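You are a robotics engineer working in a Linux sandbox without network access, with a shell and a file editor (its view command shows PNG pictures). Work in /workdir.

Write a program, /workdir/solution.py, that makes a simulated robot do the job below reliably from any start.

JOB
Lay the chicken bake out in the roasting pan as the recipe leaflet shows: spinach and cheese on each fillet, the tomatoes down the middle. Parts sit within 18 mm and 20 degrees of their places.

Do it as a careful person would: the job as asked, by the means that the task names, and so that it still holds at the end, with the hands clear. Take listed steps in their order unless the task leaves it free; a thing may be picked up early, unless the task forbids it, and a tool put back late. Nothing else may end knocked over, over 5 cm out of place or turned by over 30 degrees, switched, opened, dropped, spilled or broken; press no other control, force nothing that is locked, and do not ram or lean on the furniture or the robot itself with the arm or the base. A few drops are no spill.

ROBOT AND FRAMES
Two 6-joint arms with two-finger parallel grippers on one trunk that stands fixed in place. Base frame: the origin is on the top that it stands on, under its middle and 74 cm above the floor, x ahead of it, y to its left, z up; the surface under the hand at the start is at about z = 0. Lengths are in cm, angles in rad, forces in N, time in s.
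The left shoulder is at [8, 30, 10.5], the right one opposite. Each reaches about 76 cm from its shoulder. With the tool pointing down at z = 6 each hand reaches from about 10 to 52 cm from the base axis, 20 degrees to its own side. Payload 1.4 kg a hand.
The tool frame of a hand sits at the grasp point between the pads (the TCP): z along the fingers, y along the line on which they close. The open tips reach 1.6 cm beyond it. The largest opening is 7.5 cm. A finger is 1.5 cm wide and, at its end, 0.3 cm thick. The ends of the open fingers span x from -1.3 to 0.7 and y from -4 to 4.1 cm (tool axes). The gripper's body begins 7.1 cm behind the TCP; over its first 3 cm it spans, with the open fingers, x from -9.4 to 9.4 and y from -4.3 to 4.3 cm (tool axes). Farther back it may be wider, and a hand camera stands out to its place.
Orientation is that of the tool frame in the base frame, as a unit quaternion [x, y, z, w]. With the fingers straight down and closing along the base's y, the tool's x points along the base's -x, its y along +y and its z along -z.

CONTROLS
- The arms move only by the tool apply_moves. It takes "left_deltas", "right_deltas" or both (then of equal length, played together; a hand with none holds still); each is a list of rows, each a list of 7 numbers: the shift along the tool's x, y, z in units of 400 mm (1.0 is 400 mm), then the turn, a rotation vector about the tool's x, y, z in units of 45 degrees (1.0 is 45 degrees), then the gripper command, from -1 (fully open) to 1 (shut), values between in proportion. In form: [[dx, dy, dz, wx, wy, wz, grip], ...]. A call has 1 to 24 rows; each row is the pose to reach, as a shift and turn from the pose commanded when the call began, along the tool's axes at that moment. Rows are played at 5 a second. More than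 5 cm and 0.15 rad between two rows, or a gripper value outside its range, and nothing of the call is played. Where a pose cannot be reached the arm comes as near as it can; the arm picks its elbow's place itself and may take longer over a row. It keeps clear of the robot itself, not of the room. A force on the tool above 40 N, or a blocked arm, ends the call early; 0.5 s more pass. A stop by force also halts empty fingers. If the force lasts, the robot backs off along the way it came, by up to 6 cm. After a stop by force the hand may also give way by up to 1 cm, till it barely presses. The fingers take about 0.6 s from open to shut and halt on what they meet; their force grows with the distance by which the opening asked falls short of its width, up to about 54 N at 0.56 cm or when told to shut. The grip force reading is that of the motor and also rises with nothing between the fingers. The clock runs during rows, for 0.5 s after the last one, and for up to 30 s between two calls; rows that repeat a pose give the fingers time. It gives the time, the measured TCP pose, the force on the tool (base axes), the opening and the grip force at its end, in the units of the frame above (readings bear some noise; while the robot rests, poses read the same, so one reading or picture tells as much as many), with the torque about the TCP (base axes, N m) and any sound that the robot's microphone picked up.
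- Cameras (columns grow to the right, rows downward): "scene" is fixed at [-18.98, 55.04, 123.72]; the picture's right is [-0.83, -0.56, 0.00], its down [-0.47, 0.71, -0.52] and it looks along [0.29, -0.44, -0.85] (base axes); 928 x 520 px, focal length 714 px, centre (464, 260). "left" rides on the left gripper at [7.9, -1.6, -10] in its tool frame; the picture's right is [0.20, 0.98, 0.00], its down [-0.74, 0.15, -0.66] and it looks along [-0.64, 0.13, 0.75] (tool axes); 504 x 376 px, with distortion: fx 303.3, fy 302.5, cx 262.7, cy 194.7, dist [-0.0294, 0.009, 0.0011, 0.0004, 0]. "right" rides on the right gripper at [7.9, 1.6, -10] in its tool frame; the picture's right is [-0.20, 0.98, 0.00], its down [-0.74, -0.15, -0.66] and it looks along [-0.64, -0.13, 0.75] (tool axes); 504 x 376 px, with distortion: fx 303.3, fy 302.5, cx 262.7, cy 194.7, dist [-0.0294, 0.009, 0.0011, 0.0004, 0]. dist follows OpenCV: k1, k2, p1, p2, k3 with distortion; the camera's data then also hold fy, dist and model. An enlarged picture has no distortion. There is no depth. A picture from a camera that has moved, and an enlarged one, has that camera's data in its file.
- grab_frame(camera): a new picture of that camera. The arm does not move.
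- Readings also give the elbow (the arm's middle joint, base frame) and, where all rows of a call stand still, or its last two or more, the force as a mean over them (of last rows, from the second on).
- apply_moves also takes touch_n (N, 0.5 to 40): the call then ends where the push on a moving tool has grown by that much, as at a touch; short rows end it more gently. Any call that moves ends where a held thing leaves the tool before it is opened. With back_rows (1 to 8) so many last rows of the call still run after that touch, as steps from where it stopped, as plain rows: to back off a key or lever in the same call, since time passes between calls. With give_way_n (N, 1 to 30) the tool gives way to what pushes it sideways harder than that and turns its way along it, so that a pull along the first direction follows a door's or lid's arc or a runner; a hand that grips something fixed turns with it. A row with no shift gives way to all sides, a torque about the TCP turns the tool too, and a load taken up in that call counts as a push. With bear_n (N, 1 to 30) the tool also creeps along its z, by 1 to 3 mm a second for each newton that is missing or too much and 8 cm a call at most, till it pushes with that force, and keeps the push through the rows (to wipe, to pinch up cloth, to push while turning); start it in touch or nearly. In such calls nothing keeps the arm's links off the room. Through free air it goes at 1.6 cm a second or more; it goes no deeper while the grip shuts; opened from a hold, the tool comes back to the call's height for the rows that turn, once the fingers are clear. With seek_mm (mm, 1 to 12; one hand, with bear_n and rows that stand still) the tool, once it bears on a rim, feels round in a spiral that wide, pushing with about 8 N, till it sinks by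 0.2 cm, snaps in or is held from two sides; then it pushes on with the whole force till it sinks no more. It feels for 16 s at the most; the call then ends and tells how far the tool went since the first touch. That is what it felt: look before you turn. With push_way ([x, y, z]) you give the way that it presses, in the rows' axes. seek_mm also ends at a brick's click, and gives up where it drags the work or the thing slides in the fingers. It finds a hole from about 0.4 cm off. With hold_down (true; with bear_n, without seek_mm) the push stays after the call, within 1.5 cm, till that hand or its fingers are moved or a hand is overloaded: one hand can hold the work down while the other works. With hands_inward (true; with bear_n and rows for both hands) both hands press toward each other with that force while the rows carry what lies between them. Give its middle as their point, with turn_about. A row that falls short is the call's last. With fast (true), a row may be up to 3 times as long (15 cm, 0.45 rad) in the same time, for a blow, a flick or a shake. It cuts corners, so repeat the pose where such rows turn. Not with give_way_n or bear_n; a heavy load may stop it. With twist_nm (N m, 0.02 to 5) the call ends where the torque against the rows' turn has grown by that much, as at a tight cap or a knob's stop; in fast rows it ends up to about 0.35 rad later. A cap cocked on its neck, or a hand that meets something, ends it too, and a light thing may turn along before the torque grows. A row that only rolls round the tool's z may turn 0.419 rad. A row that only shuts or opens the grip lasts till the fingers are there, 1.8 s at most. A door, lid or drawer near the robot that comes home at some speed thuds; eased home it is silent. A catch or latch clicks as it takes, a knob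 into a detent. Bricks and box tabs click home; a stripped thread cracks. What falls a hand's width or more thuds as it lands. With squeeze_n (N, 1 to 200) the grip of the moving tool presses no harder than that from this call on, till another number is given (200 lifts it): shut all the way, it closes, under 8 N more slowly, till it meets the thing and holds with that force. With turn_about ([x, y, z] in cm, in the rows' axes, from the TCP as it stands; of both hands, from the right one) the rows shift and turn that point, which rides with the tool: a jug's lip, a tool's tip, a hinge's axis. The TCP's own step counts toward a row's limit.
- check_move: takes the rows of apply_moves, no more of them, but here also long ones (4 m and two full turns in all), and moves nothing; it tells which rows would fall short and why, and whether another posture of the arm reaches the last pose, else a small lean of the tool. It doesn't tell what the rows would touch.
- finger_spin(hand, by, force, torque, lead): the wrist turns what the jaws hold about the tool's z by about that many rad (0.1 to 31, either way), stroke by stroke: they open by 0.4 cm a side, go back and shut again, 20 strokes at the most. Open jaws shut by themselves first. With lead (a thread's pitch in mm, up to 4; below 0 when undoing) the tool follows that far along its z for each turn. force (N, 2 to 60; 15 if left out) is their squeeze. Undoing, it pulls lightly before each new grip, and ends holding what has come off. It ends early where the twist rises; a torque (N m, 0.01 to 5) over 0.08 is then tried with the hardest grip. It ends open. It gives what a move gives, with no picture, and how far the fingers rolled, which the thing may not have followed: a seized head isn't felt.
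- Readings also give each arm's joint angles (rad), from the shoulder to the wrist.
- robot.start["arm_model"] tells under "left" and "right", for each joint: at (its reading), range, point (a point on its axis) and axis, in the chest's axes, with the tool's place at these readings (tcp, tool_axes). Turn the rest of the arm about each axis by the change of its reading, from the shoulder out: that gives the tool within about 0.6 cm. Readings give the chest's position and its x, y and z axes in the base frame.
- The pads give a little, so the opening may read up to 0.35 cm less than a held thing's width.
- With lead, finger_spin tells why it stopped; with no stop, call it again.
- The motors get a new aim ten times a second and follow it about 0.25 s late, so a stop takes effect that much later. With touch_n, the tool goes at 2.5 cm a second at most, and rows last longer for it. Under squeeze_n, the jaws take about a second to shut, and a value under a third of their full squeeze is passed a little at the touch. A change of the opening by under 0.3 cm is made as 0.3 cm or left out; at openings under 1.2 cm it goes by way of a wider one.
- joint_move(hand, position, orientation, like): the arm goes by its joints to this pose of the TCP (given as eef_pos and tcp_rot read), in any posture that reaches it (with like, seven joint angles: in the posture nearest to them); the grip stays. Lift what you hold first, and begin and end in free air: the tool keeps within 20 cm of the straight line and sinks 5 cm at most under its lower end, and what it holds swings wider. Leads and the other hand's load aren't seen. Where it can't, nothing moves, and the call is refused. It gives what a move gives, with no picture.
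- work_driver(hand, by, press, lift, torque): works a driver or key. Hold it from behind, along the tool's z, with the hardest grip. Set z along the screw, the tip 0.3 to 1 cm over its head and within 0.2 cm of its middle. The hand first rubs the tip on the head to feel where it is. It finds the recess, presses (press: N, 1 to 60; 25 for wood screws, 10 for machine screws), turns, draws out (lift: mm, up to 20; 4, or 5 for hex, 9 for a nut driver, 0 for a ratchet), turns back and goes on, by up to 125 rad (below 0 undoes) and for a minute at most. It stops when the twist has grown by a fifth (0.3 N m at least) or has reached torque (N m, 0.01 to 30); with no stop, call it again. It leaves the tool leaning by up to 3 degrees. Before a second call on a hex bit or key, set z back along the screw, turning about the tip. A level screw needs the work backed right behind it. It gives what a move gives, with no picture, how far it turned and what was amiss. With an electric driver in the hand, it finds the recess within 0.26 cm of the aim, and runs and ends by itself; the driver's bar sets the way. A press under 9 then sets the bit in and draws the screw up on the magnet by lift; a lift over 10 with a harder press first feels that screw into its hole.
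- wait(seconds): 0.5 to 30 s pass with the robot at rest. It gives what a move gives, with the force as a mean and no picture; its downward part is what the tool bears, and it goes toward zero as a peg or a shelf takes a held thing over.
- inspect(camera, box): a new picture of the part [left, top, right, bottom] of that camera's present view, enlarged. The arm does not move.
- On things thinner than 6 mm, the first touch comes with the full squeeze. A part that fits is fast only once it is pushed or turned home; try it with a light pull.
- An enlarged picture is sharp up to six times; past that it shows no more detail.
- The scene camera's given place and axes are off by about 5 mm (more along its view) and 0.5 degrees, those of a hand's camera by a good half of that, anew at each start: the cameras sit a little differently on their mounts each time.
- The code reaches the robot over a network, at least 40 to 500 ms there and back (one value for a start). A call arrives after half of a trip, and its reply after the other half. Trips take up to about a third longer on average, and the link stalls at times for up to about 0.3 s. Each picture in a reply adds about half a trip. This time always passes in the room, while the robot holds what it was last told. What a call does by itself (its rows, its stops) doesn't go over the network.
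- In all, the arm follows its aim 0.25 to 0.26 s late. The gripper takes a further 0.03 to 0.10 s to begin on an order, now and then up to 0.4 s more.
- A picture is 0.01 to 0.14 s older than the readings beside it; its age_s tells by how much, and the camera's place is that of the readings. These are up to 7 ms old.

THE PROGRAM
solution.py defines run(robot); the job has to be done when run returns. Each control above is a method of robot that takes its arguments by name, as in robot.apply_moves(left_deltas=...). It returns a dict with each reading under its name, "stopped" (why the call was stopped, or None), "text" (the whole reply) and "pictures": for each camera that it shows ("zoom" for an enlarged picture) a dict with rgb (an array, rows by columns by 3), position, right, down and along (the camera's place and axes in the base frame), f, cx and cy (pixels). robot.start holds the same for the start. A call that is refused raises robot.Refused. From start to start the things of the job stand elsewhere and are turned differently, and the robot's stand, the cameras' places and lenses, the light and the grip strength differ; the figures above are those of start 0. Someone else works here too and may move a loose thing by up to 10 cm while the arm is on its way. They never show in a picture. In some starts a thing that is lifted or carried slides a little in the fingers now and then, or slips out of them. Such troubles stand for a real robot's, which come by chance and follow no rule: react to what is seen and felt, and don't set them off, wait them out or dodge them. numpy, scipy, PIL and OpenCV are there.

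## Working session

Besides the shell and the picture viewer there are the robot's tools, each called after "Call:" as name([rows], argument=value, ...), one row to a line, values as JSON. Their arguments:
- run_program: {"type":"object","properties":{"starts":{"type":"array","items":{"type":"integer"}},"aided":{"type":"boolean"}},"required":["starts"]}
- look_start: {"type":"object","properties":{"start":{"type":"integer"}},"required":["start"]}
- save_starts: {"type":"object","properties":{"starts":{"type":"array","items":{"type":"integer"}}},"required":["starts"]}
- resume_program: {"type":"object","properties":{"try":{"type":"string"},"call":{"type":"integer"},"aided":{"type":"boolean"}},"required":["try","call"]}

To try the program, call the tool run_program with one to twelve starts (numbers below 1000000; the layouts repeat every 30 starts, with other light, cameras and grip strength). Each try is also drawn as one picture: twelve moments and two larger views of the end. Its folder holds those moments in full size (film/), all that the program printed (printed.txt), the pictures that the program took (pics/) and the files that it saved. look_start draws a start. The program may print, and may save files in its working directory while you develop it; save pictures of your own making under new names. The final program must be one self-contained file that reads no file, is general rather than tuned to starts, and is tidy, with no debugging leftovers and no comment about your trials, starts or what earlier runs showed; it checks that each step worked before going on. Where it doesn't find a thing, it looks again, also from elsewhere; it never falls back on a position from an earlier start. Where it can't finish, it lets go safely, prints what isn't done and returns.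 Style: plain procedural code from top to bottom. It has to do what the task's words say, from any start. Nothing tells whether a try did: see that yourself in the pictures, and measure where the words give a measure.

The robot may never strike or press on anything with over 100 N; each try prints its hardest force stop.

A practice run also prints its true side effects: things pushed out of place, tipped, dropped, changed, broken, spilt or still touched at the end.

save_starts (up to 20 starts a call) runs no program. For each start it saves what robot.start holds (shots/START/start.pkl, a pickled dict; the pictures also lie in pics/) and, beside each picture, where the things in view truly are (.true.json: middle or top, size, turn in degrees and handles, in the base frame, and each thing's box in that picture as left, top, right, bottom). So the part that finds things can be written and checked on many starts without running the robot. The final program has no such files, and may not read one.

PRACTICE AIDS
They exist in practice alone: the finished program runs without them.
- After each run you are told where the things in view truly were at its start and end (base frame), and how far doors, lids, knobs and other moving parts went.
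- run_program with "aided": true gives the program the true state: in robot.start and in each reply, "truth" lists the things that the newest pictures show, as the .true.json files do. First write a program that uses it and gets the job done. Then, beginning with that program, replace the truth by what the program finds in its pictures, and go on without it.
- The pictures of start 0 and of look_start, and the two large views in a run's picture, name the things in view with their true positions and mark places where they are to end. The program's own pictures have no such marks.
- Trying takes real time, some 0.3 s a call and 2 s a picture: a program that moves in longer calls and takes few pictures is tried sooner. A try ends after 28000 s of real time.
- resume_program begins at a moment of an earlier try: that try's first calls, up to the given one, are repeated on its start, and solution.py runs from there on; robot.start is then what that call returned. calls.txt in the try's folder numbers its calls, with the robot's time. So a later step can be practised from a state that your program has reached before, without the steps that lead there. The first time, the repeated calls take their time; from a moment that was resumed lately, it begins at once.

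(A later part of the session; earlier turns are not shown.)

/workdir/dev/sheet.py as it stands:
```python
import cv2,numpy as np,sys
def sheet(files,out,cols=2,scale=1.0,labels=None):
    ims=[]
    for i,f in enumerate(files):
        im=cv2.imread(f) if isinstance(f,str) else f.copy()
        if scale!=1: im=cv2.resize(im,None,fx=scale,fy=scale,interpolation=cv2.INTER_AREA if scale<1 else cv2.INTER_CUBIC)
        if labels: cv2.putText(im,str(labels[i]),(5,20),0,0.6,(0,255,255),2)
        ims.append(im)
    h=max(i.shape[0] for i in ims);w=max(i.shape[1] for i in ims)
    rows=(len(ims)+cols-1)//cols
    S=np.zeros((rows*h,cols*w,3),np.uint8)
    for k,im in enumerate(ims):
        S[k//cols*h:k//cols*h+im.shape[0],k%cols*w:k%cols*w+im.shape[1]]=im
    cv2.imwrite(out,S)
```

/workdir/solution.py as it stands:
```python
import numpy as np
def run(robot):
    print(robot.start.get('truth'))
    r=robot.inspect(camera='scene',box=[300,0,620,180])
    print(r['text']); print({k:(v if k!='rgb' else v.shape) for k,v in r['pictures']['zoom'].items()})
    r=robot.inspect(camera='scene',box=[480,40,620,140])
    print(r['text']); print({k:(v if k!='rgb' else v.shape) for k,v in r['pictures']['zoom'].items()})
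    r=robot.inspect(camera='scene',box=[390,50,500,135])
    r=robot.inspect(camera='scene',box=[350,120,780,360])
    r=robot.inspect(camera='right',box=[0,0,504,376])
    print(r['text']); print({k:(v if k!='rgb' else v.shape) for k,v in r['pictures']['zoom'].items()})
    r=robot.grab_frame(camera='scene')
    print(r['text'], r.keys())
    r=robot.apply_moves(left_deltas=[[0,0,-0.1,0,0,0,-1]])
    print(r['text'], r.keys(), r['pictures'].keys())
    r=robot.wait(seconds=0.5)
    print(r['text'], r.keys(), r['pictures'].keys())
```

View /workdir/dev/a.png

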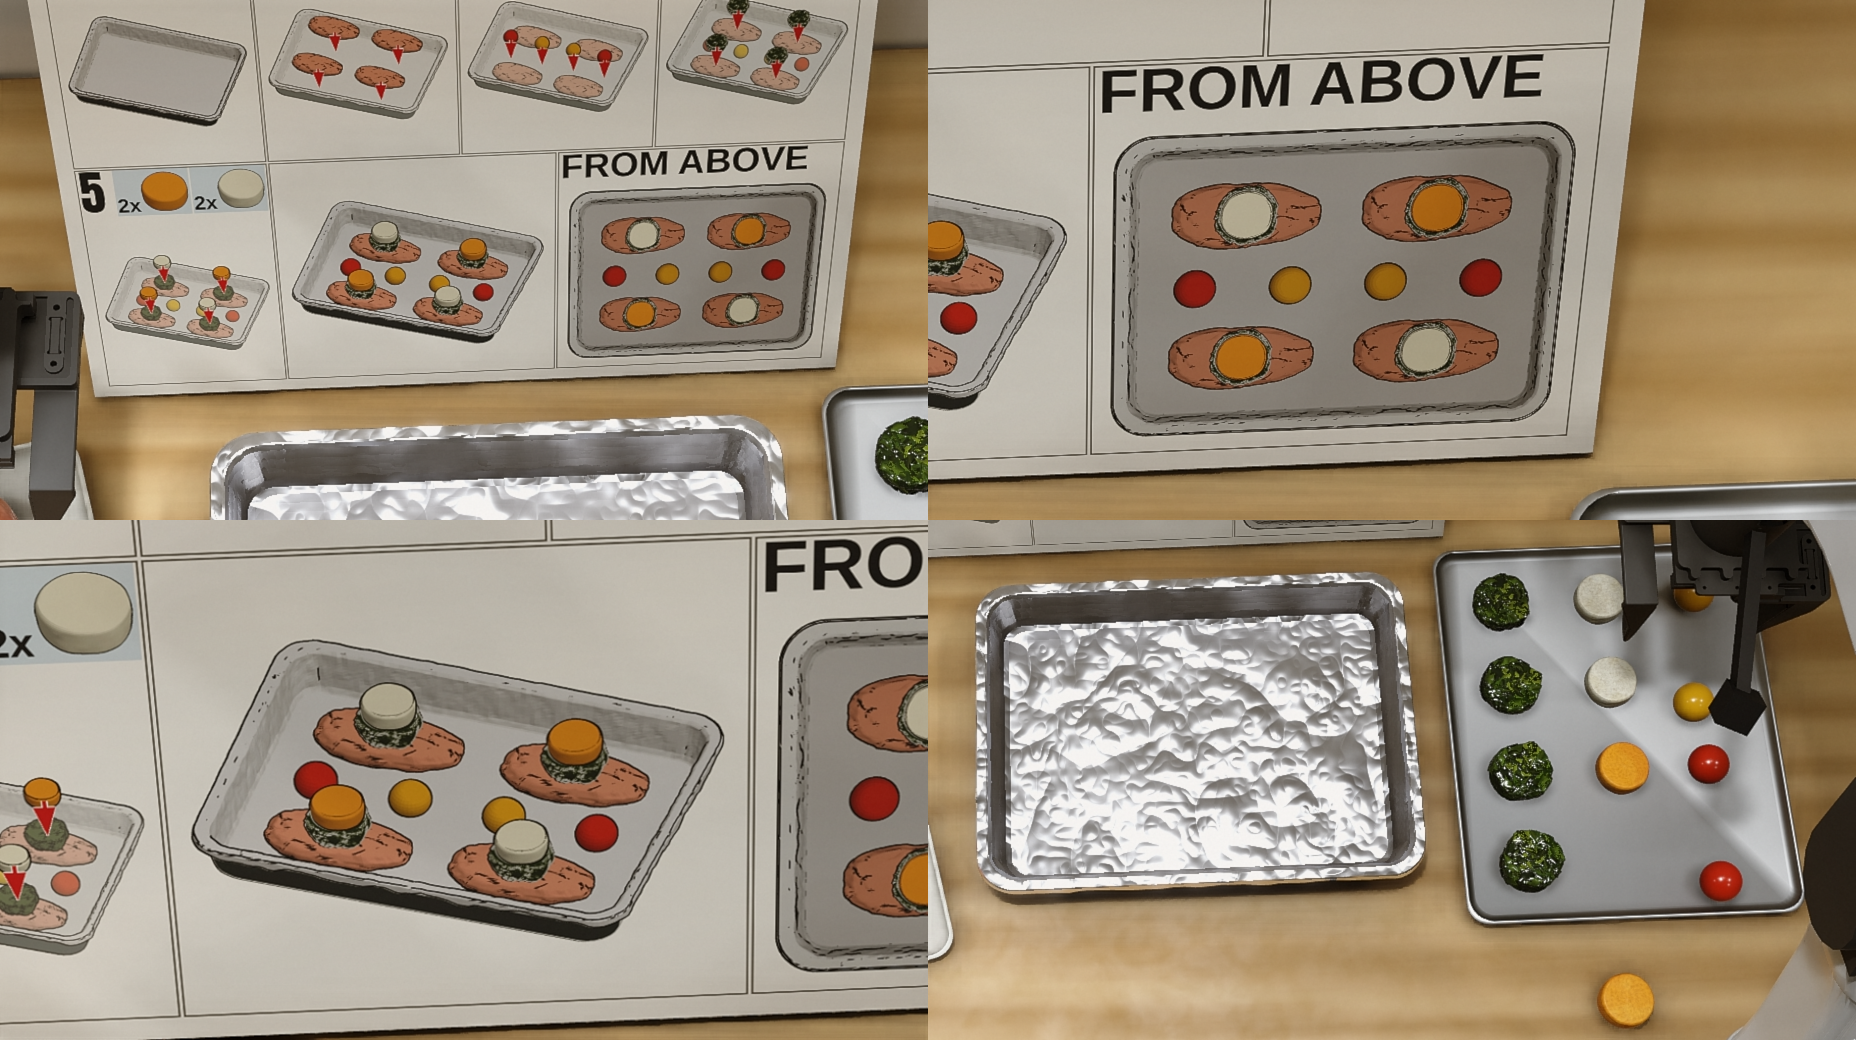

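```bash
cd /workdir; cat > dev/common.py <<'E'
import numpy as np,cv2,json,pickle,sys,os,glob
sys.path.insert(0,'/workdir/dev'); sys.path.insert(0,'/workdir')
from sheet import sheet
np.set_printoptions(precision=2,suppress=True,linewidth=160)
def start(i): return pickle.load(open(f'/workdir/shots/{i}/start.pkl','rb'))
def truth(i):
    T={}
    for c in ['scene','left','right']:
        for t in json.load(open(f'/workdir/shots/{i}/pics/000_{c}.true.json'))['things']:
            T[(t['name'],tuple(t['centre']))]=t
    return list(T.values())
def loadpic(f):
    f=f[:-4] if f.endswith('.png') else f
    p=json.load(open(f+'.json'))
    for k in ('position','right','down','along','dist'):
        if k in p: p[k]=np.array(p[k],float)
    p['rgb']=cv2.imread(f+'.png')[:,:,::-1].copy()
    return p
def proj(p,X):
    d=np.asarray(X,float)-p['position']
    z=d@p['along']
    return np.stack([p['cx']+p['f']*(d@p['right'])/z,p['cy']+p.get('fy',p['f'])*(d@p['down'])/z],-1)
def back(p,uv,z):
    uv=np.asarray(uv,float)
    r=p['along']+(uv[...,:1]-p['cx'])/p['f']*p['right']+(uv[...,1:]-p['cy'])/p.get('fy',p['f'])*p['down']
    return p['position']+r*((z-p['position'][2])/r[...,2:])
E
python3 - <<'E'
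import sys;sys.path.insert(0,'dev')
from common import *
ims=[]
for i in range(20):
    p=start(i)['pictures']['scene']
    # top view at z=0
    xs=np.arange(90,-10,-0.25);ys=np.arange(75,-60,-0.25)
    X=np.stack(list(np.meshgrid(xs,ys,indexing='ij'))+[np.zeros((len(xs),len(ys)))],-1)
    uv=proj(p,X).astype(np.float32)
    ims.append(cv2.remap(p['rgb'],uv[...,0],uv[...,1],cv2.INTER_CUBIC)[:,:,::-1])
sheet(ims,'dev/a.png',4,0.9,list(range(20)))
for i in range(20):
    T=truth(i)
    print(i,'F',[(t['centre'][0],t['centre'][1],t['yaw']) for t in T if 'fillet' in t['name']])
E
```

```text
0 F [(35.3, 30.3, 7.0), (37.0, 21.5, -165.0), (21.9, 27.7, 15.0), (23.7, 18.8, -173.0)]
1 F [(42.8, 35.8, -8.0), (42.2, 26.8, -180.0), (29.2, 36.7, 0.0), (28.6, 27.7, 172.0)]
2 F [(40.9, 38.1, 27.0), (40.6, 29.4, -161.0), (25.2, 34.6, 19.0), (27.5, 25.9, -169.0)]
3 F [(40.1, 34.4, 8.0), (41.9, 25.6, -164.0), (26.8, 31.6, 16.0), (28.6, 22.8, -172.0)]
4 F [(39.5, 52.1, 10.0), (41.7, 43.4, -162.0), (26.3, 48.8, 18.0), (28.5, 40.0, -170.0)]
5 F [(39.1, 40.7, 11.0), (41.4, 32.0, -161.0), (24.9, 37.3, -71.0), (28.3, 28.4, -169.0)]
6 F [(40.8, 29.3, 0.0), (41.5, 20.3, -172.0), (27.3, 28.3, 8.0), (27.9, 19.3, -180.0)]
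7 F [(41.5, 37.4, -3.0), (41.7, 28.4, -175.0), (27.9, 37.2, 5.0), (25.2, 27.3, -68.0)]
8 F [(41.3, 56.8, -6.0), (40.9, 47.8, -178.0), (27.7, 57.3, 2.0), (24.5, 48.6, 14.0)]
9 F [(44.1, 56.5, -4.0), (44.1, 47.5, -176.0), (31.9, 57.5, 124.0), (30.5, 47.5, 176.0)]
10 F [(39.5, 39.3, -5.0), (40.8, 30.8, -177.0), (25.9, 39.5, 3.0), (25.7, 30.5, 175.0)]
11 F [(41.1, 37.2, -11.0), (38.9, 27.9, -61.0), (27.7, 39.0, -3.0), (24.0, 28.7, -41.0)]
12 F [(40.9, 50.9, 6.0), (42.5, 42.1, -166.0), (29.1, 39.7, -174.0)]
13 F [(39.2, 35.2, 7.0), (40.9, 26.4, -165.0), (25.8, 32.5, 15.0), (27.6, 23.7, -173.0)]
14 F [(42.9, 38.5, -1.0), (43.4, 29.5, -173.0), (29.3, 37.8, 7.0), (27.9, 28.6, -166.0)]
15 F [(39.6, 50.1, 11.0), (41.9, 41.4, -161.0), (26.4, 46.7, 19.0), (28.7, 38.0, -169.0)]
16 F [(40.0, 39.4, 8.0), (41.9, 30.6, -164.0), (26.4, 27.1, -2.0)]
17 F [(38.7, 62.1, 10.0), (40.9, 53.4, -162.0), (25.5, 58.8, 18.0), (27.8, 50.1, -170.0)]
18 F [(40.0, 45.7, 8.0), (41.8, 34.9, -126.0), (26.7, 42.9, 16.0)]
19 F [(41.1, 37.6, 0.0), (41.7, 28.6, -172.0), (25.3, 35.6, -5.0), (28.2, 27.7, -180.0)]
```

View /workdir/dev/a.png

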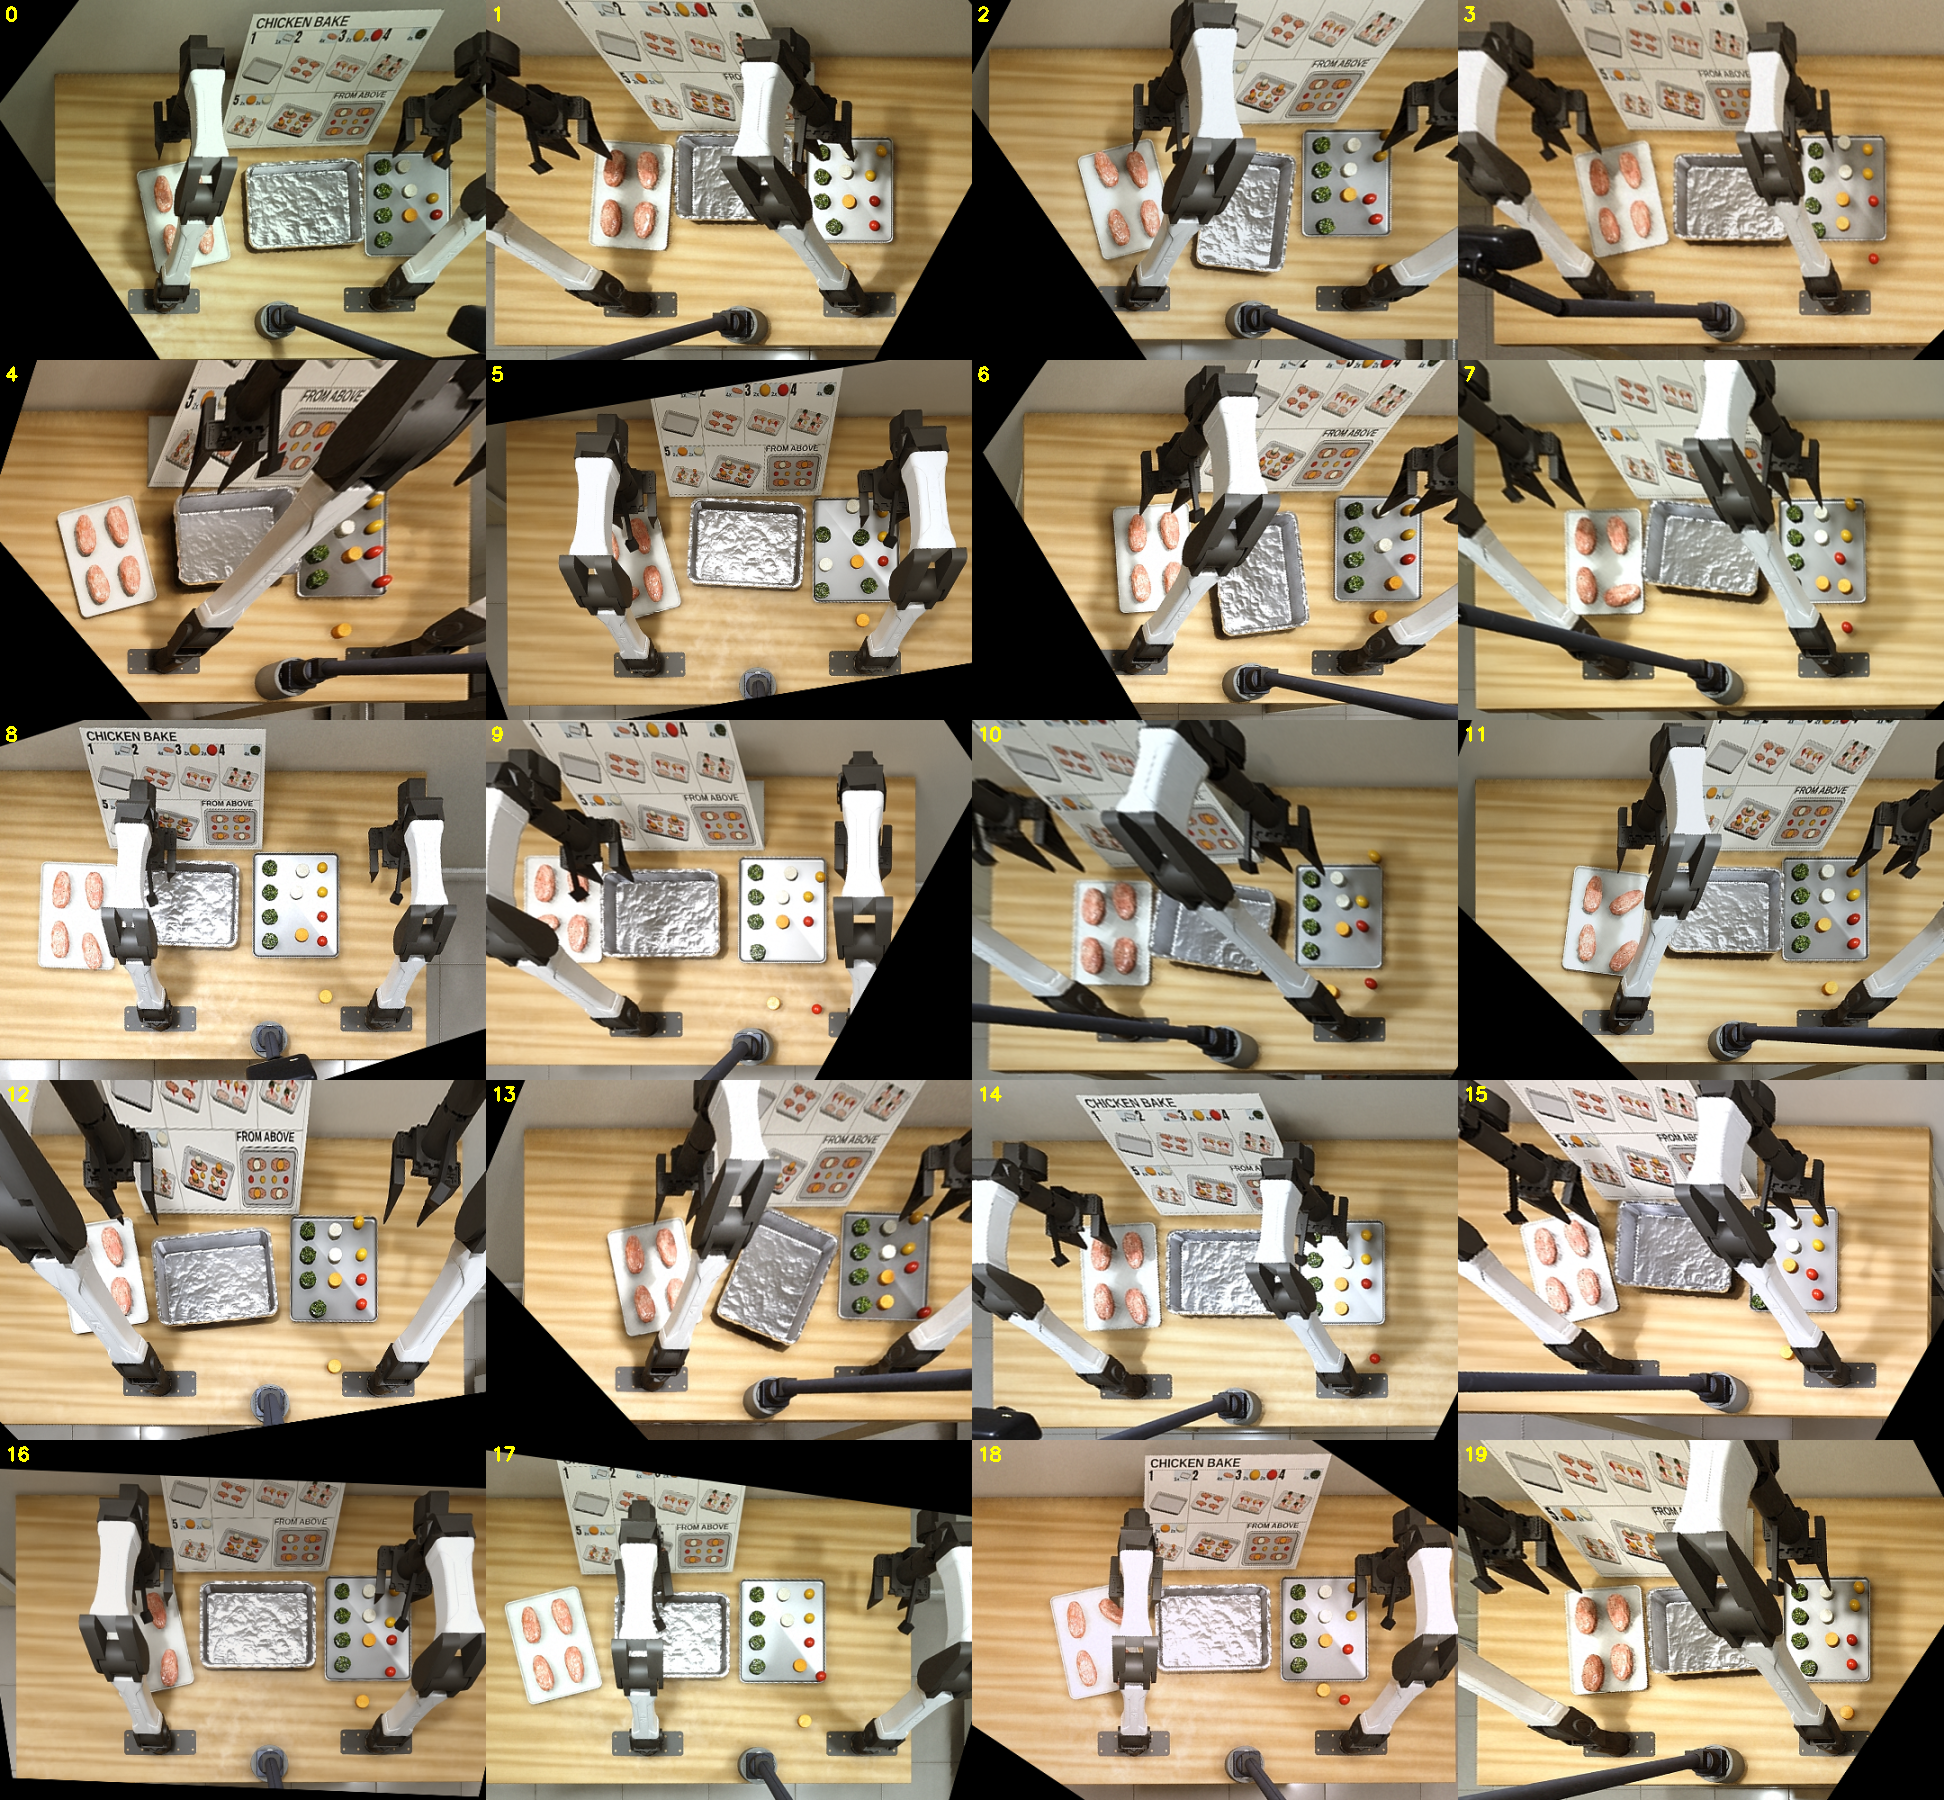

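```bash
cd /workdir; python3 - <<'E'
import sys;sys.path.insert(0,'dev')
from common import *
ims=[];L=[]
ctr={0:(350,120),2:(1335-972,95),4:(305,445-360),5:(795-486,472-360),6:(1338-972,462-360),8:(228,828-720),9:(722-486,826-720),10:(1212-972,828-720),11:(1815-1458,822-720),12:(268,1178-1080),13:(843-486,1175-1080),16:(302,1547-1440),17:(705-486,1548-1440),18:(1275-972,1550-1440),3:(1725-1458,92)}
for i,(u,v) in ctr.items():
    p=start(i)['pictures']['scene']
    x0=90-v/0.9*0.25;y0=75-u/0.9*0.25
    xs=np.arange(x0+15,x0-15,-0.08);ys=np.arange(y0+15,y0-15,-0.08)
    X=np.stack(list(np.meshgrid(xs,ys,indexing='ij'))+[np.zeros((len(xs),len(ys)))],-1)
    uv=proj(p,X).astype(np.float32)
    ims.append(cv2.remap(p['rgb'],uv[...,0],uv[...,1],cv2.INTER_CUBIC)[:,:,::-1]);L.append(i)
sheet(ims,'dev/a.png',5,0.9,L)
E
```

```text
(no output)
```

View /workdir/dev/a.png

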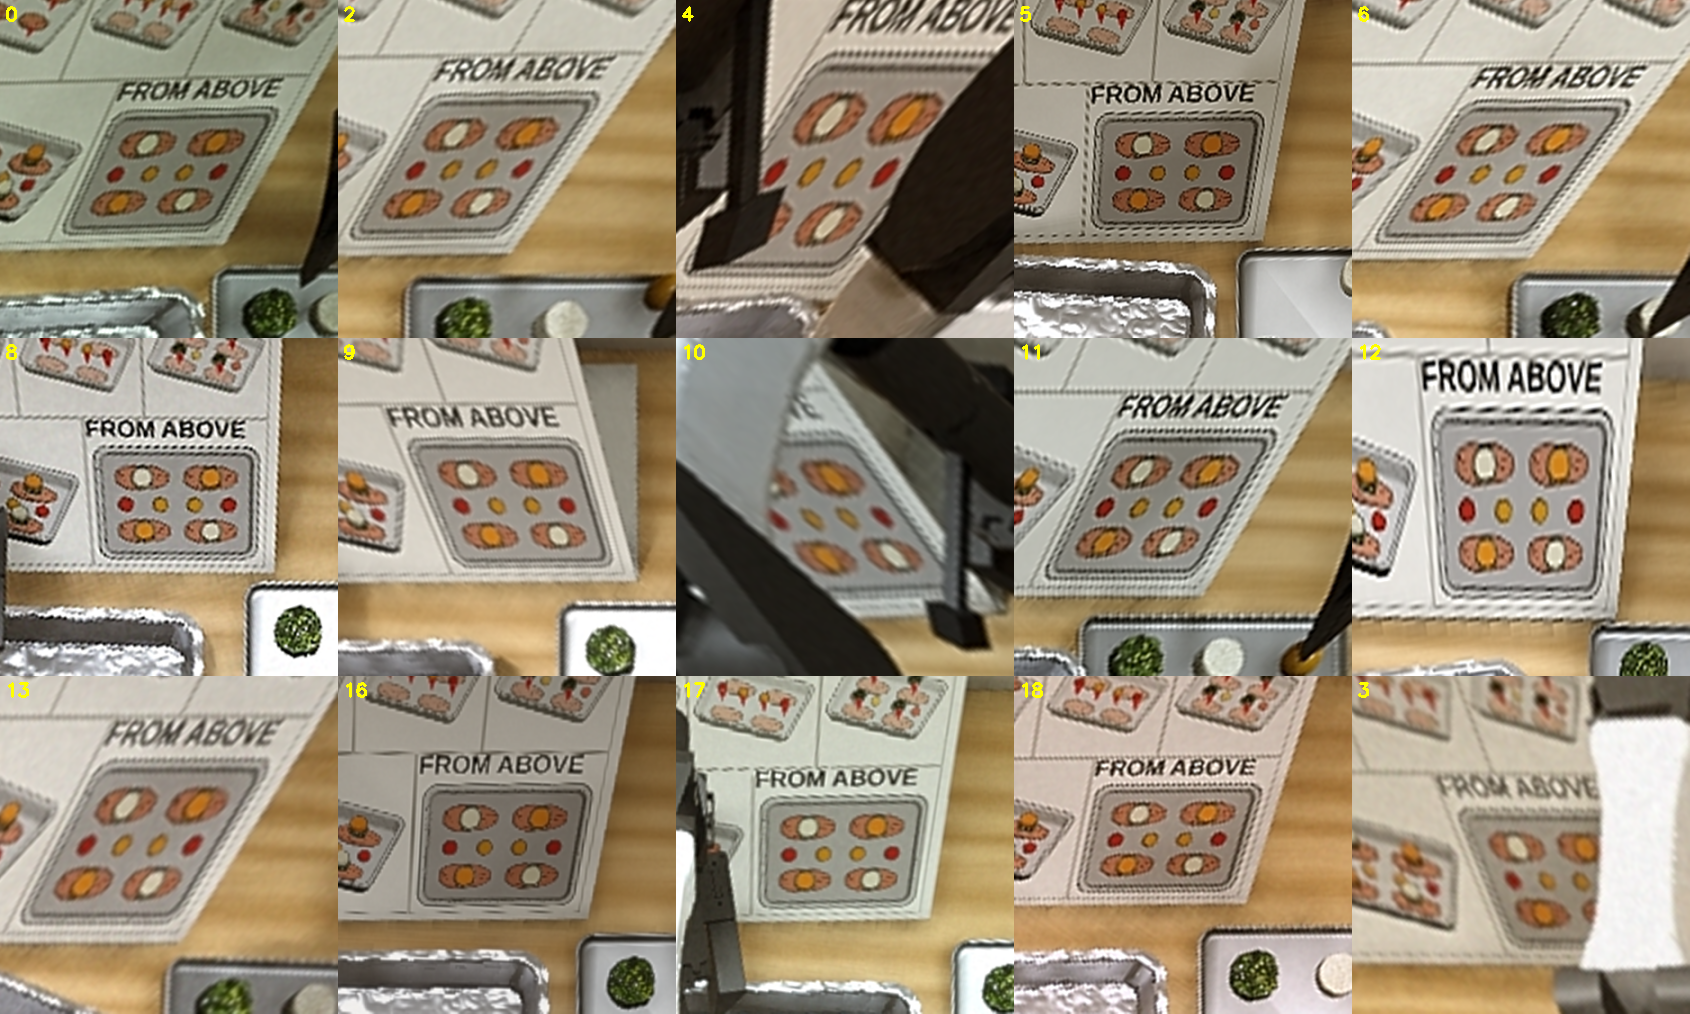

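```bash
cd /workdir; python3 - <<'E'
import sys;sys.path.insert(0,'dev')
from common import *
from scipy.spatial.transform import Rotation as Ro
from scipy.optimize import least_squares
for i in range(20):
    s=start(i)
    for c in ('right','left','scene'):
        p=s['pictures'][c]
        T=json.load(open(f'shots/{i}/pics/000_{c}.true.json'))['things']
        h,w=p['rgb'].shape[:2]
        P=[];U=[]
        for t in T:
            if 'box' in t and 'pan' not in t['name'] and 'tray' not in t['name']:
                b=t['box']
                if b[0]>0 and b[1]>0 and b[2]<w-1 and b[3]<h-1:
                    P.append(t['centre']);U.append([(b[0]+b[2])/2,(b[1]+b[3])/2])
        if not P: continue
        P=np.array(P);U=np.array(U)
        if 'dist' in p:
            K=np.array([[p['f'],0,p['cx']],[0,p['fy'],p['cy']],[0,0,1]])
            U=cv2.undistortPoints(U[:,None],K,p['dist'],P=K)[:,0]
        d=U-proj(p,P)
        e=np.array([back(p,u,x[2])-x for u,x in zip(U,P)])
        print(i,c,len(P),'px',np.median(d,0),'cm',np.median(e,0)[:2],p['f'],p['cx'],p['cy'],end=' | ')
    print()
p=loadpic('runs/003_start16/pics/002_zoom')
cv2.imwrite('dev/a.png',cv2.resize(p['rgb'][100:460,160:680,::-1],None,fx=3,fy=3,interpolation=cv2.INTER_CUBIC))
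E
```

```text
0 right 5 px [-0.24  4.97] cm [ 0.34 -0.12] 303.3 262.7 194.7 | 0 scene 13 px [-2.48 -0.89] cm [0.64 0.1 ] 714.3 464.0 260.0 | 
1 right 6 px [ 3.5  -3.62] cm [-0.26  0.32] 303.3 262.7 194.7 | 1 left 2 px [-1.03 -7.64] cm [-0.6  -0.24] 303.3 262.7 194.7 | 1 scene 15 px [-5.07 -3.71] cm [-0.33  1.13] 714.3 464.0 260.0 | 
2 right 6 px [ 0.07 -0.35] cm [-0.04  0.01] 303.3 262.7 194.7 | 2 left 1 px [ -4.58 -15.93] cm [-1.11 -0.88] 303.3 262.7 194.7 | 2 scene 15 px [-4.22 -3.4 ] cm [ 1.38 -0.42] 557.5 464.0 260.0 | 
3 right 6 px [-2.78 -9.88] cm [-0.96  0.18] 303.3 262.7 194.7 | 3 left 2 px [  8.88 -13.38] cm [-1.09  0.4 ] 303.3 262.7 194.7 | 3 scene 15 px [-0.93 -0.72] cm [-0.    0.28] 714.3 464.0 260.0 | 
4 right 4 px [ 0.01 17.74] cm [1.56 0.06] 303.3 262.7 194.7 | 4 left 1 px [  7.19 -14.78] cm [-1.27 -0.22] 303.3 262.7 194.7 | 4 scene 12 px [-1.61 -2.61] cm [ 0.8  -0.66] 625.8 464.0 260.0 | 
5 right 5 px [-3.4   3.46] cm [ 0.2  -0.29] 303.3 262.7 194.7 | 5 left 2 px [ -2.34 -16.08] cm [-1.12 -0.66] 303.3 262.7 194.7 | 5 scene 15 px [-0.2   2.01] cm [-0.33 -0.04] 714.3 464.0 260.0 | 
6 right 6 px [-0.67  0.61] cm [ 0.03 -0.1 ] 303.3 262.7 194.7 | 6 left 1 px [ 3.28 -9.28] cm [-0.72  0.09] 303.3 262.7 194.7 | 6 scene 15 px [-1.26  2.35] cm [-0.14  0.89] 714.3 464.0 260.0 | 
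7 right 6 px [ 1.53 -1.81] cm [-0.14  0.09] 303.3 262.7 194.7 | 7 left 2 px [ 11.44 -14.14] cm [-1.27  0.51] 303.3 262.7 194.7 | 7 scene 15 px [-5.35  0.77] cm [-1.15  0.63] 714.3 464.0 260.0 | 
8 right 1 px [-12.53   2.91] cm [ 0.06 -0.92] 303.3 262.7 194.7 | 8 scene 15 px [-0.88 -4.81] cm [0.95 0.45] 714.3 464.0 260.0 | 
9 right 1 px [ 6.   -5.36] cm [-0.38  0.39] 303.3 262.7 194.7 | 9 left 1 px [ 4.3  10.91] cm [1.   1.12] 303.3 262.7 194.7 | 9 scene 15 px [-0.95  1.07] cm [-0.26 -0.1 ] 493.0 464.0 260.0 | 
10 right 6 px [ -4.53 -14.55] cm [-1.49 -0.2 ] 303.3 262.7 194.7 | 10 left 2 px [ 9.43 -5.04] cm [-0.51  0.51] 303.3 262.7 194.7 | 10 scene 15 px [-7.28  3.83] cm [-2.35 -0.31] 714.3 464.0 260.0 | 
11 right 6 px [-0.53 -6.9 ] cm [-0.61  0.02] 303.3 262.7 194.7 | 11 left 2 px [ 7.62 -7.73] cm [-0.67  0.34] 303.3 262.7 194.7 | 11 scene 15 px [-2.82  4.24] cm [-0.44  1.36] 714.3 464.0 260.0 | 
12 right 4 px [-9.8   6.61] cm [ 0.39 -0.77] 303.3 262.7 194.7 | 12 left 1 px [-0.34 -8.35] cm [-0.7  -0.43] 303.3 262.7 194.7 | 12 scene 14 px [-0.38  1.8 ] cm [-0.47  0.09] 385.6 464.0 260.0 | 
13 right 7 px [-2.74 -4.06] cm [-0.3  -0.18] 303.3 262.7 194.7 | 13 left 2 px [ 0.67 -7.71] cm [-0.52 -0.12] 303.3 262.7 194.7 | 13 scene 15 px [-0.16 -6.25] cm [ 1.43 -1.62] 714.3 464.0 260.0 | 
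14 right 6 px [0.6  6.32] cm [ 0.52 -0.19] 303.3 262.7 194.7 | 14 left 2 px [ 3.01 -2.22] cm [-0.24  0.15] 303.3 262.7 194.7 | 14 scene 15 px [-2.34  3.75] cm [-0.96 -0.64] 714.3 464.0 260.0 | 
15 right 4 px [ 5.29 -6.74] cm [-0.52  0.34] 303.3 262.7 194.7 | 15 left 1 px [ 22.05 -15.71] cm [-1.55  0.85] 303.3 262.7 194.7 | 15 scene 15 px [12.61  0.41] cm [ 2.44 -1.52] 714.3 464.0 260.0 | 
16 right 6 px [ -0.93 -25.06] cm [-2.1  0.1] 303.3 262.7 194.7 | 16 left 2 px [-7.52 -5.19] cm [-0.26 -0.71] 303.3 262.7 194.7 | 16 scene 14 px [-4.14 -0.42] cm [0.09 0.63] 714.3 464.0 260.0 | 
17 right 1 px [-7.15  1.18] cm [-0.01 -0.54] 303.3 262.7 194.7 | 17 scene 15 px [-1.5   3.07] cm [-0.57  0.36] 627.9 464.0 260.0 | 
18 right 6 px [-8.16  2.39] cm [ 0.07 -0.63] 303.3 262.7 194.7 | 18 left 1 px [1.41 0.07] cm [-0.02  0.11] 303.3 262.7 194.7 | 18 scene 15 px [-0.32  0.53] cm [-0.08  0.16] 679.7 464.0 260.0 | 
19 right 6 px [-2.59 -2.68] cm [-0.27 -0.1 ] 303.3 262.7 194.7 | 19 left 2 px [-0.26 -4.16] cm [-0.31 -0.11] 303.3 262.7 194.7 | 19 scene 15 px [-2.6 -0. ] cm [-0.38  0.23] 593.8 464.0 260.0 | 
```

View /workdir/dev/a.png

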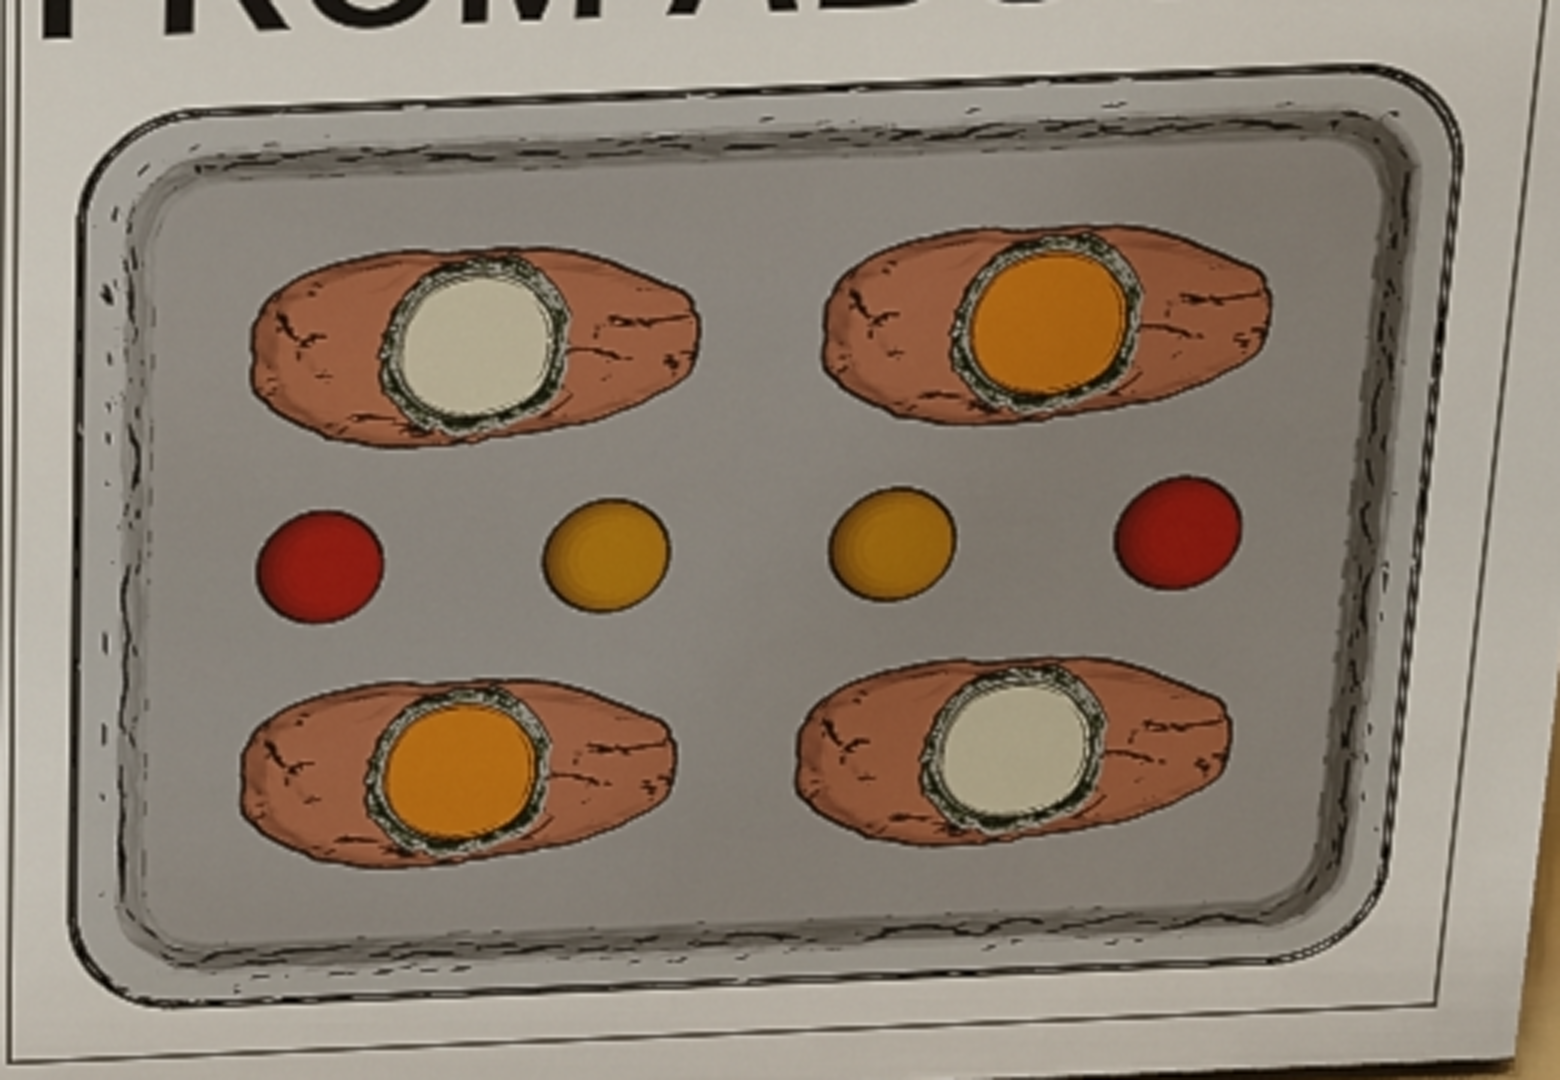

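```bash
cd /workdir; python3 - <<'E'
import sys;sys.path.insert(0,'dev')
from common import *
im=cv2.imread('dev/a.png')
L=lambda a,b:np.cross([*a,1],[*b,1])
t=L((200,110),(1370,64));b=L((160,1008),(1280,963));l=L((78,220),(69,910));r=L((1462,170),(1389,870))
X=lambda a,b:(np.cross(a,b)/np.cross(a,b)[2])[:2]
src=np.float32([X(t,l),X(t,r),X(b,r),X(b,l)])
dst=np.float32([[-15.5,11.5],[15.5,11.5],[15.5,-11.5],[-15.5,-11.5]])
H=cv2.getPerspectiveTransform(src,dst)
pts=np.float32([[320,567],[606,555],[892,544],[1178,532],[476,346],[1047,323],[459,770],[1015,748],[251,360],[700,330],[822,340],[1272,305],[241,790],[677,755],[257,567],[384,567],[320,510],[320,624],[398,346],[554,346]])
print(cv2.perspectiveTransform(pts[:,None],H)[:,0])
S=np.array([[40,0,700],[0,-40,500],[0,0,1]])
o=cv2.warpPerspective(im,S@H,(1400,1000))
cv2.imwrite('dev/leaflet_rect.png',o)
E
```

```text
[[ -9.85   0.  ]
 [ -3.3    0.02]
 [  3.26   0.01]
 [  9.82   0.02]
 [ -6.47   5.44]
 [  6.43   5.45]
 [ -6.47  -5.43]
 [  6.46  -5.44]
 [-11.55   5.31]
 [ -1.42   5.62]
 [  1.36   5.25]
 [ 11.51   5.68]
 [-11.53  -5.73]
 [ -1.41  -5.27]
 [-11.29   0.07]
 [ -8.38  -0.06]
 [ -9.89   1.46]
 [ -9.81  -1.47]
 [ -8.24   5.52]
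 [ -4.71   5.36]]
```

```bash
cd /workdir
python3 - <<'E'
import sys;sys.path.insert(0,'dev')
from common import *
np.set_printoptions(precision=3)
for i in (0,4,16):
  s=start(i)
  for h in ('left','right'):
    m=s['arm_model'][h];P=np.array(m['point']);A=np.array(m['axis']);T=np.array(m['tool_axes']);tcp=np.array(m['tcp'])
    # intersection of axes 5,6
    t=np.linalg.lstsq(np.c_[A[5],-A[6]],P[6]-P[5],rcond=None)[0]
    W=P[6]+t[1]*A[6]
    print(h,np.array(m['at']),'W',W,'tcp-W',T@(tcp-W),'W-J4',T@(W-P[4]),np.linalg.norm(P[3]-P[1]),np.linalg.norm(P[4]-P[3]),np.arctan2(*(P[3]-P[1])[[0,2]]),np.arctan2(*(P[4]-P[3])[[0,2]]), s[h+'_joint angles'])
E
```

```text
left [0.005 0.434 0.    1.272 1.429 1.56  0.013] W [44.237 29.799 19.194] tcp-W [ 4.395 -0.001 16.627] W-J4 [0.    0.081 7.395] 26.40148101906406 25.21889965878765 0.4343389390120191 1.4659193880646626 [0.005, 0.435, 0.0, 1.272, 1.429, 1.56, 0.012]
right [0.004 0.433 0.    1.273 1.43  1.562 0.013] W [ 44.198 -29.841  19.225] tcp-W [ 4.404 -0.005 16.628] W-J4 [-0.001 -0.068  7.405] 26.402808562726808 25.220864378525963 0.43264585190918714 1.4651307446950408 [0.003, 0.433, 0.0, 1.272, 1.429, 1.562, 0.012]
left [0.004 0.428 0.    1.332 1.373 1.564 0.014] W [44.211 29.844 17.898] tcp-W [ 4.397  0.002 16.632] W-J4 [-0.001  0.054  7.402] 26.402357849252784 25.2226981110269 0.4280694079949151 1.5200261786576046 [0.003, 0.428, 0.0, 1.332, 1.374, 1.564, 0.014]
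right [0.005 0.434 0.    1.27  1.426 1.564 0.012] W [ 44.26  -29.824  19.255] tcp-W [ 4.401 -0.001 16.636] W-J4 [ 0.005 -0.053  7.395] 26.40632689337917 25.224133285407447 0.4338360437487249 1.4639480272650165 [0.005, 0.435, 0.0, 1.271, 1.426, 1.564, 0.012]
left [0.004 0.428 0.    1.32  1.384 1.561 0.011] W [44.21  29.865 18.196] tcp-W [ 4.402 -0.008 16.63 ] W-J4 [-0.007  0.077  7.394] 26.406493519587183 25.219078095759176 0.4284139330730948 1.508501190398942 [0.003, 0.428, 0.0, 1.319, 1.384, 1.56, 0.01]
right [0.004 0.441 0.    1.268 1.443 1.563 0.014] W [ 44.278 -29.838  19.043] tcp-W [ 4.397  0.002 16.622] W-J4 [ 0.    -0.068  7.407] 26.40586677236708 25.221520572717264 0.4409511851189763 1.468721082508425 [0.003, 0.442, 0.0, 1.269, 1.443, 1.562, 0.014]
```

```bash
cd /workdir; cat > dev/kin.py <<'E'
import numpy as np
from scipy.spatial.transform import Rotation as Ro
BASE={'left':np.array([6.,30.,10.5]),'right':np.array([6.,-30.,10.5])}
LIM=np.array([[-2.5,2.5],[-1.5359,2.0595],[0.0349,3.0543],[-1.5359,1.5359],[-1.53,1.53],[-2.0595,2.0595]])
def rx(a): c,s=np.cos(a),np.sin(a); return np.array([[1,0,0],[0,c,-s],[0,s,c]])
def ry(a): c,s=np.cos(a),np.sin(a); return np.array([[c,0,s],[0,1,0],[-s,0,c]])
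def rz(a): c,s=np.cos(a),np.sin(a); return np.array([[c,-s,0],[s,c,0],[0,0,1]])
def att(head,tilt,side=0): return rz(head)@rx(side)@ry(np.pi-tilt)
def fk(h,q):
    R=rz(q[0]);p=BASE[h]+R@[2,0,0]
    p=p+R@ry(q[1])@[0,0,26.4]+R@ry(q[1]+q[2]-0.2402)@[0,0,25.22]
    R=R@ry(q[1]+q[2]+q[3]);p=p+R@[0,0,7.4]
    R=R@rx(q[4])@rz(q[5])
    return p+R@[4.4,0,16.63],R
def ik(h,p,R):
    w=p-R@[4.4,0,16.63]-BASE[h]
    q0=np.arctan2(w[1],w[0]);M=rz(-q0)@R
    q4=-np.arcsin(M[1,2]);pit=np.arctan2(M[0,2],M[2,2])%(2*np.pi);q5=np.arctan2(M[1,0],M[1,1])
    r=np.hypot(w[0],w[1])-2-7.4*np.sin(pit);z=w[2]-7.4*np.cos(pit)
    c=(r*r+z*z-26.4**2-25.22**2)/(2*26.4*25.22)
    if abs(c)>1: return None
    e=np.arccos(c);q1=np.arctan2(r,z)-np.arctan2(25.22*np.sin(e),26.4+25.22*c)
    q2=e+0.2402
    return np.array([q0,q1,q2,pit-q1-q2,q4,q5])
def margin(q): return -9 if q is None else min((q-LIM[:,0]).min(),(LIM[:,1]-q).min())
def qread(h,r):
    a=r[h+'_joint angles'];s=1 if h=='right' else -1
    return np.array([s*a[0],a[1],a[3],a[4],s*(a[5]-np.pi/2),s*a[6]])
def pose(h,r): return np.array(r[h+'_eef_pos']),Ro.from_quat(r[h+'_tcp_rot']).as_matrix()
E
python3 - <<'E'
import sys;sys.path.insert(0,'dev')
from common import *
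from kin import *
np.set_printoptions(precision=3)
for i in (0,4):
  s=start(i)
  for h in ('left','right'):
    p,R=pose(h,s);print(qread(h,s),ik(h,p,R),fk(h,qread(h,s))[0],p)
for z in (2,5,8,12,16,20,25):
  out=[]
  for t in (-30,-20,-10,0,10,20,25):
    ok=[r for r in np.arange(5,70,0.5) if margin(ik('right',np.array([6+r,-30,z]),att(0,np.radians(t))))>0.03]
    out.append((t,float(ok[0]),float(ok[-1])) if ok else (t,))
  print(z,out)
E
cat > dev/exp1.py <<'E'
import pickle
def run(robot):
    log=[]
    cmd={h:pose(h,robot.start) for h in BASE}
    def go(h,p,R,grip=-1):
        p0,R0=cmd[h];q0=ik(h,p0,R0);q1=ik(h,p,R)
        n=1
        while True:
            P=[fk(h,q0+(q1-q0)*k/n) for k in range(n+1)]
            if all(np.linalg.norm(a[0]-b[0])<3.5 and Ro.from_matrix(a[1].T@b[1]).magnitude()<0.13 for a,b in zip(P,P[1:])): break
            n+=1
        P=P[1:]+[P[-1]]*2
        while P:
            p0,R0=cmd[h];c=P[:24];P=P[24:]
            rows=[[*(R0.T@(a-p0)/40),*(Ro.from_matrix(R0.T@B).as_rotvec()/(np.pi/4)),grip] for a,B in c]
            r=robot.apply_moves(**{h+'_deltas':[[float(x) for x in w] for w in rows]})
            cmd[h]=c[-1]
        return r
    h='right'
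    T=[t for t in robot.start['truth'] if 'spinach' in t['name'] or 'round' in t['name']]
    c=np.median([t['centre'] for t in T],0)
    rng=np.random.default_rng(1)
    k=0
    while k<26:
        head=rng.uniform(-1.7,1.7) if k%2 else rng.uniform(-.4,.4);tilt=rng.uniform(-.3,.3)
        z=rng.uniform(8,15)
        p=np.array([c[0],c[1]-2,z])+rz(head)@[rng.uniform(0,6)-tilt*25,rng.uniform(-3,3),0]
        R=att(head,tilt)
        if margin(ik(h,p,R))<0.05 or p[0]>47: continue
        k+=1
        r=go(h,p,R)
        g=robot.grab_frame(camera=h)
        r2=robot.wait(seconds=0.5)
        m,M=pose(h,r);m2,M2=pose(h,r2)
        print(k,np.round(p,1),round(head,2),round(tilt,2),'off',np.round(m-p,2),np.round(m2-p,2),np.round(np.degrees(Ro.from_matrix(M2@R.T).as_rotvec()),1),np.round(qread(h,r2)-ik(h,p,R),3),r['stopped'])
        log.append(dict(cmd=(p,R),r=r,r2=r2,g=g))
    pickle.dump((robot.start,log),open('log.pkl','wb'))
E
cat dev/kin.py dev/exp1.py > solution.py
```

```text
[-0.005  0.435  1.272  1.429  0.011 -0.012] [-0.005  0.435  1.271  1.43   0.01  -0.011] [39.942 29.598 13.007] [39.95 29.6  13.03]
[ 0.003  0.433  1.272  1.429 -0.009  0.012] [ 0.004  0.43   1.276  1.427 -0.008  0.012] [ 39.938 -29.699  13.07 ] [ 39.89 -29.67  13.07]
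[-0.003  0.428  1.332  1.374  0.007 -0.014] [-0.003  0.428  1.333  1.373  0.008 -0.011] [39.927 29.724 11.742] [39.94 29.7  11.72]
[ 0.005  0.435  1.271  1.426 -0.007  0.012] [ 0.005  0.434  1.27   1.426 -0.006  0.011] [ 40.036 -29.664  13.014] [ 40.06 -29.7   13.08]
2 [(-30, 5.0, 28.0), (-20, 5.0, 34.5), (-10, 5.0, 40.5), (0, 5.0, 46.0), (10, 5.0, 50.5), (20, 5.0, 55.0), (25, 5.0, 57.5)]
5 [(-30, 5.0, 24.5), (-20, 5.0, 31.5), (-10, 5.0, 38.5), (0, 5.0, 44.5), (10, 5.0, 49.5), (20, 5.0, 54.0), (25, 5.0, 56.0)]
8 [(-30, 5.0, 19.0), (-20, 5.0, 27.5), (-10, 5.0, 35.0), (0, 5.0, 42.5), (10, 5.0, 48.0), (20, 5.0, 52.5), (25, 5.0, 55.0)]
12 [(-30,), (-20,), (-10, 9.0, 28.5), (0, 7.0, 38.0), (10, 6.0, 45.0), (20, 5.0, 50.5), (25, 5.0, 53.0)]
16 [(-30,), (-20,), (-10,), (0, 14.5, 30.5), (10, 10.0, 41.0), (20, 8.0, 48.0), (25, 7.0, 50.5)]
20 [(-30,), (-20,), (-10,), (0,), (10, 18.0, 33.0), (20, 12.0, 43.5), (25, 10.5, 47.0)]
25 [(-30,), (-20,), (-10,), (0,), (10,), (20, 23.5, 32.5), (25, 17.5, 40.5)]
```

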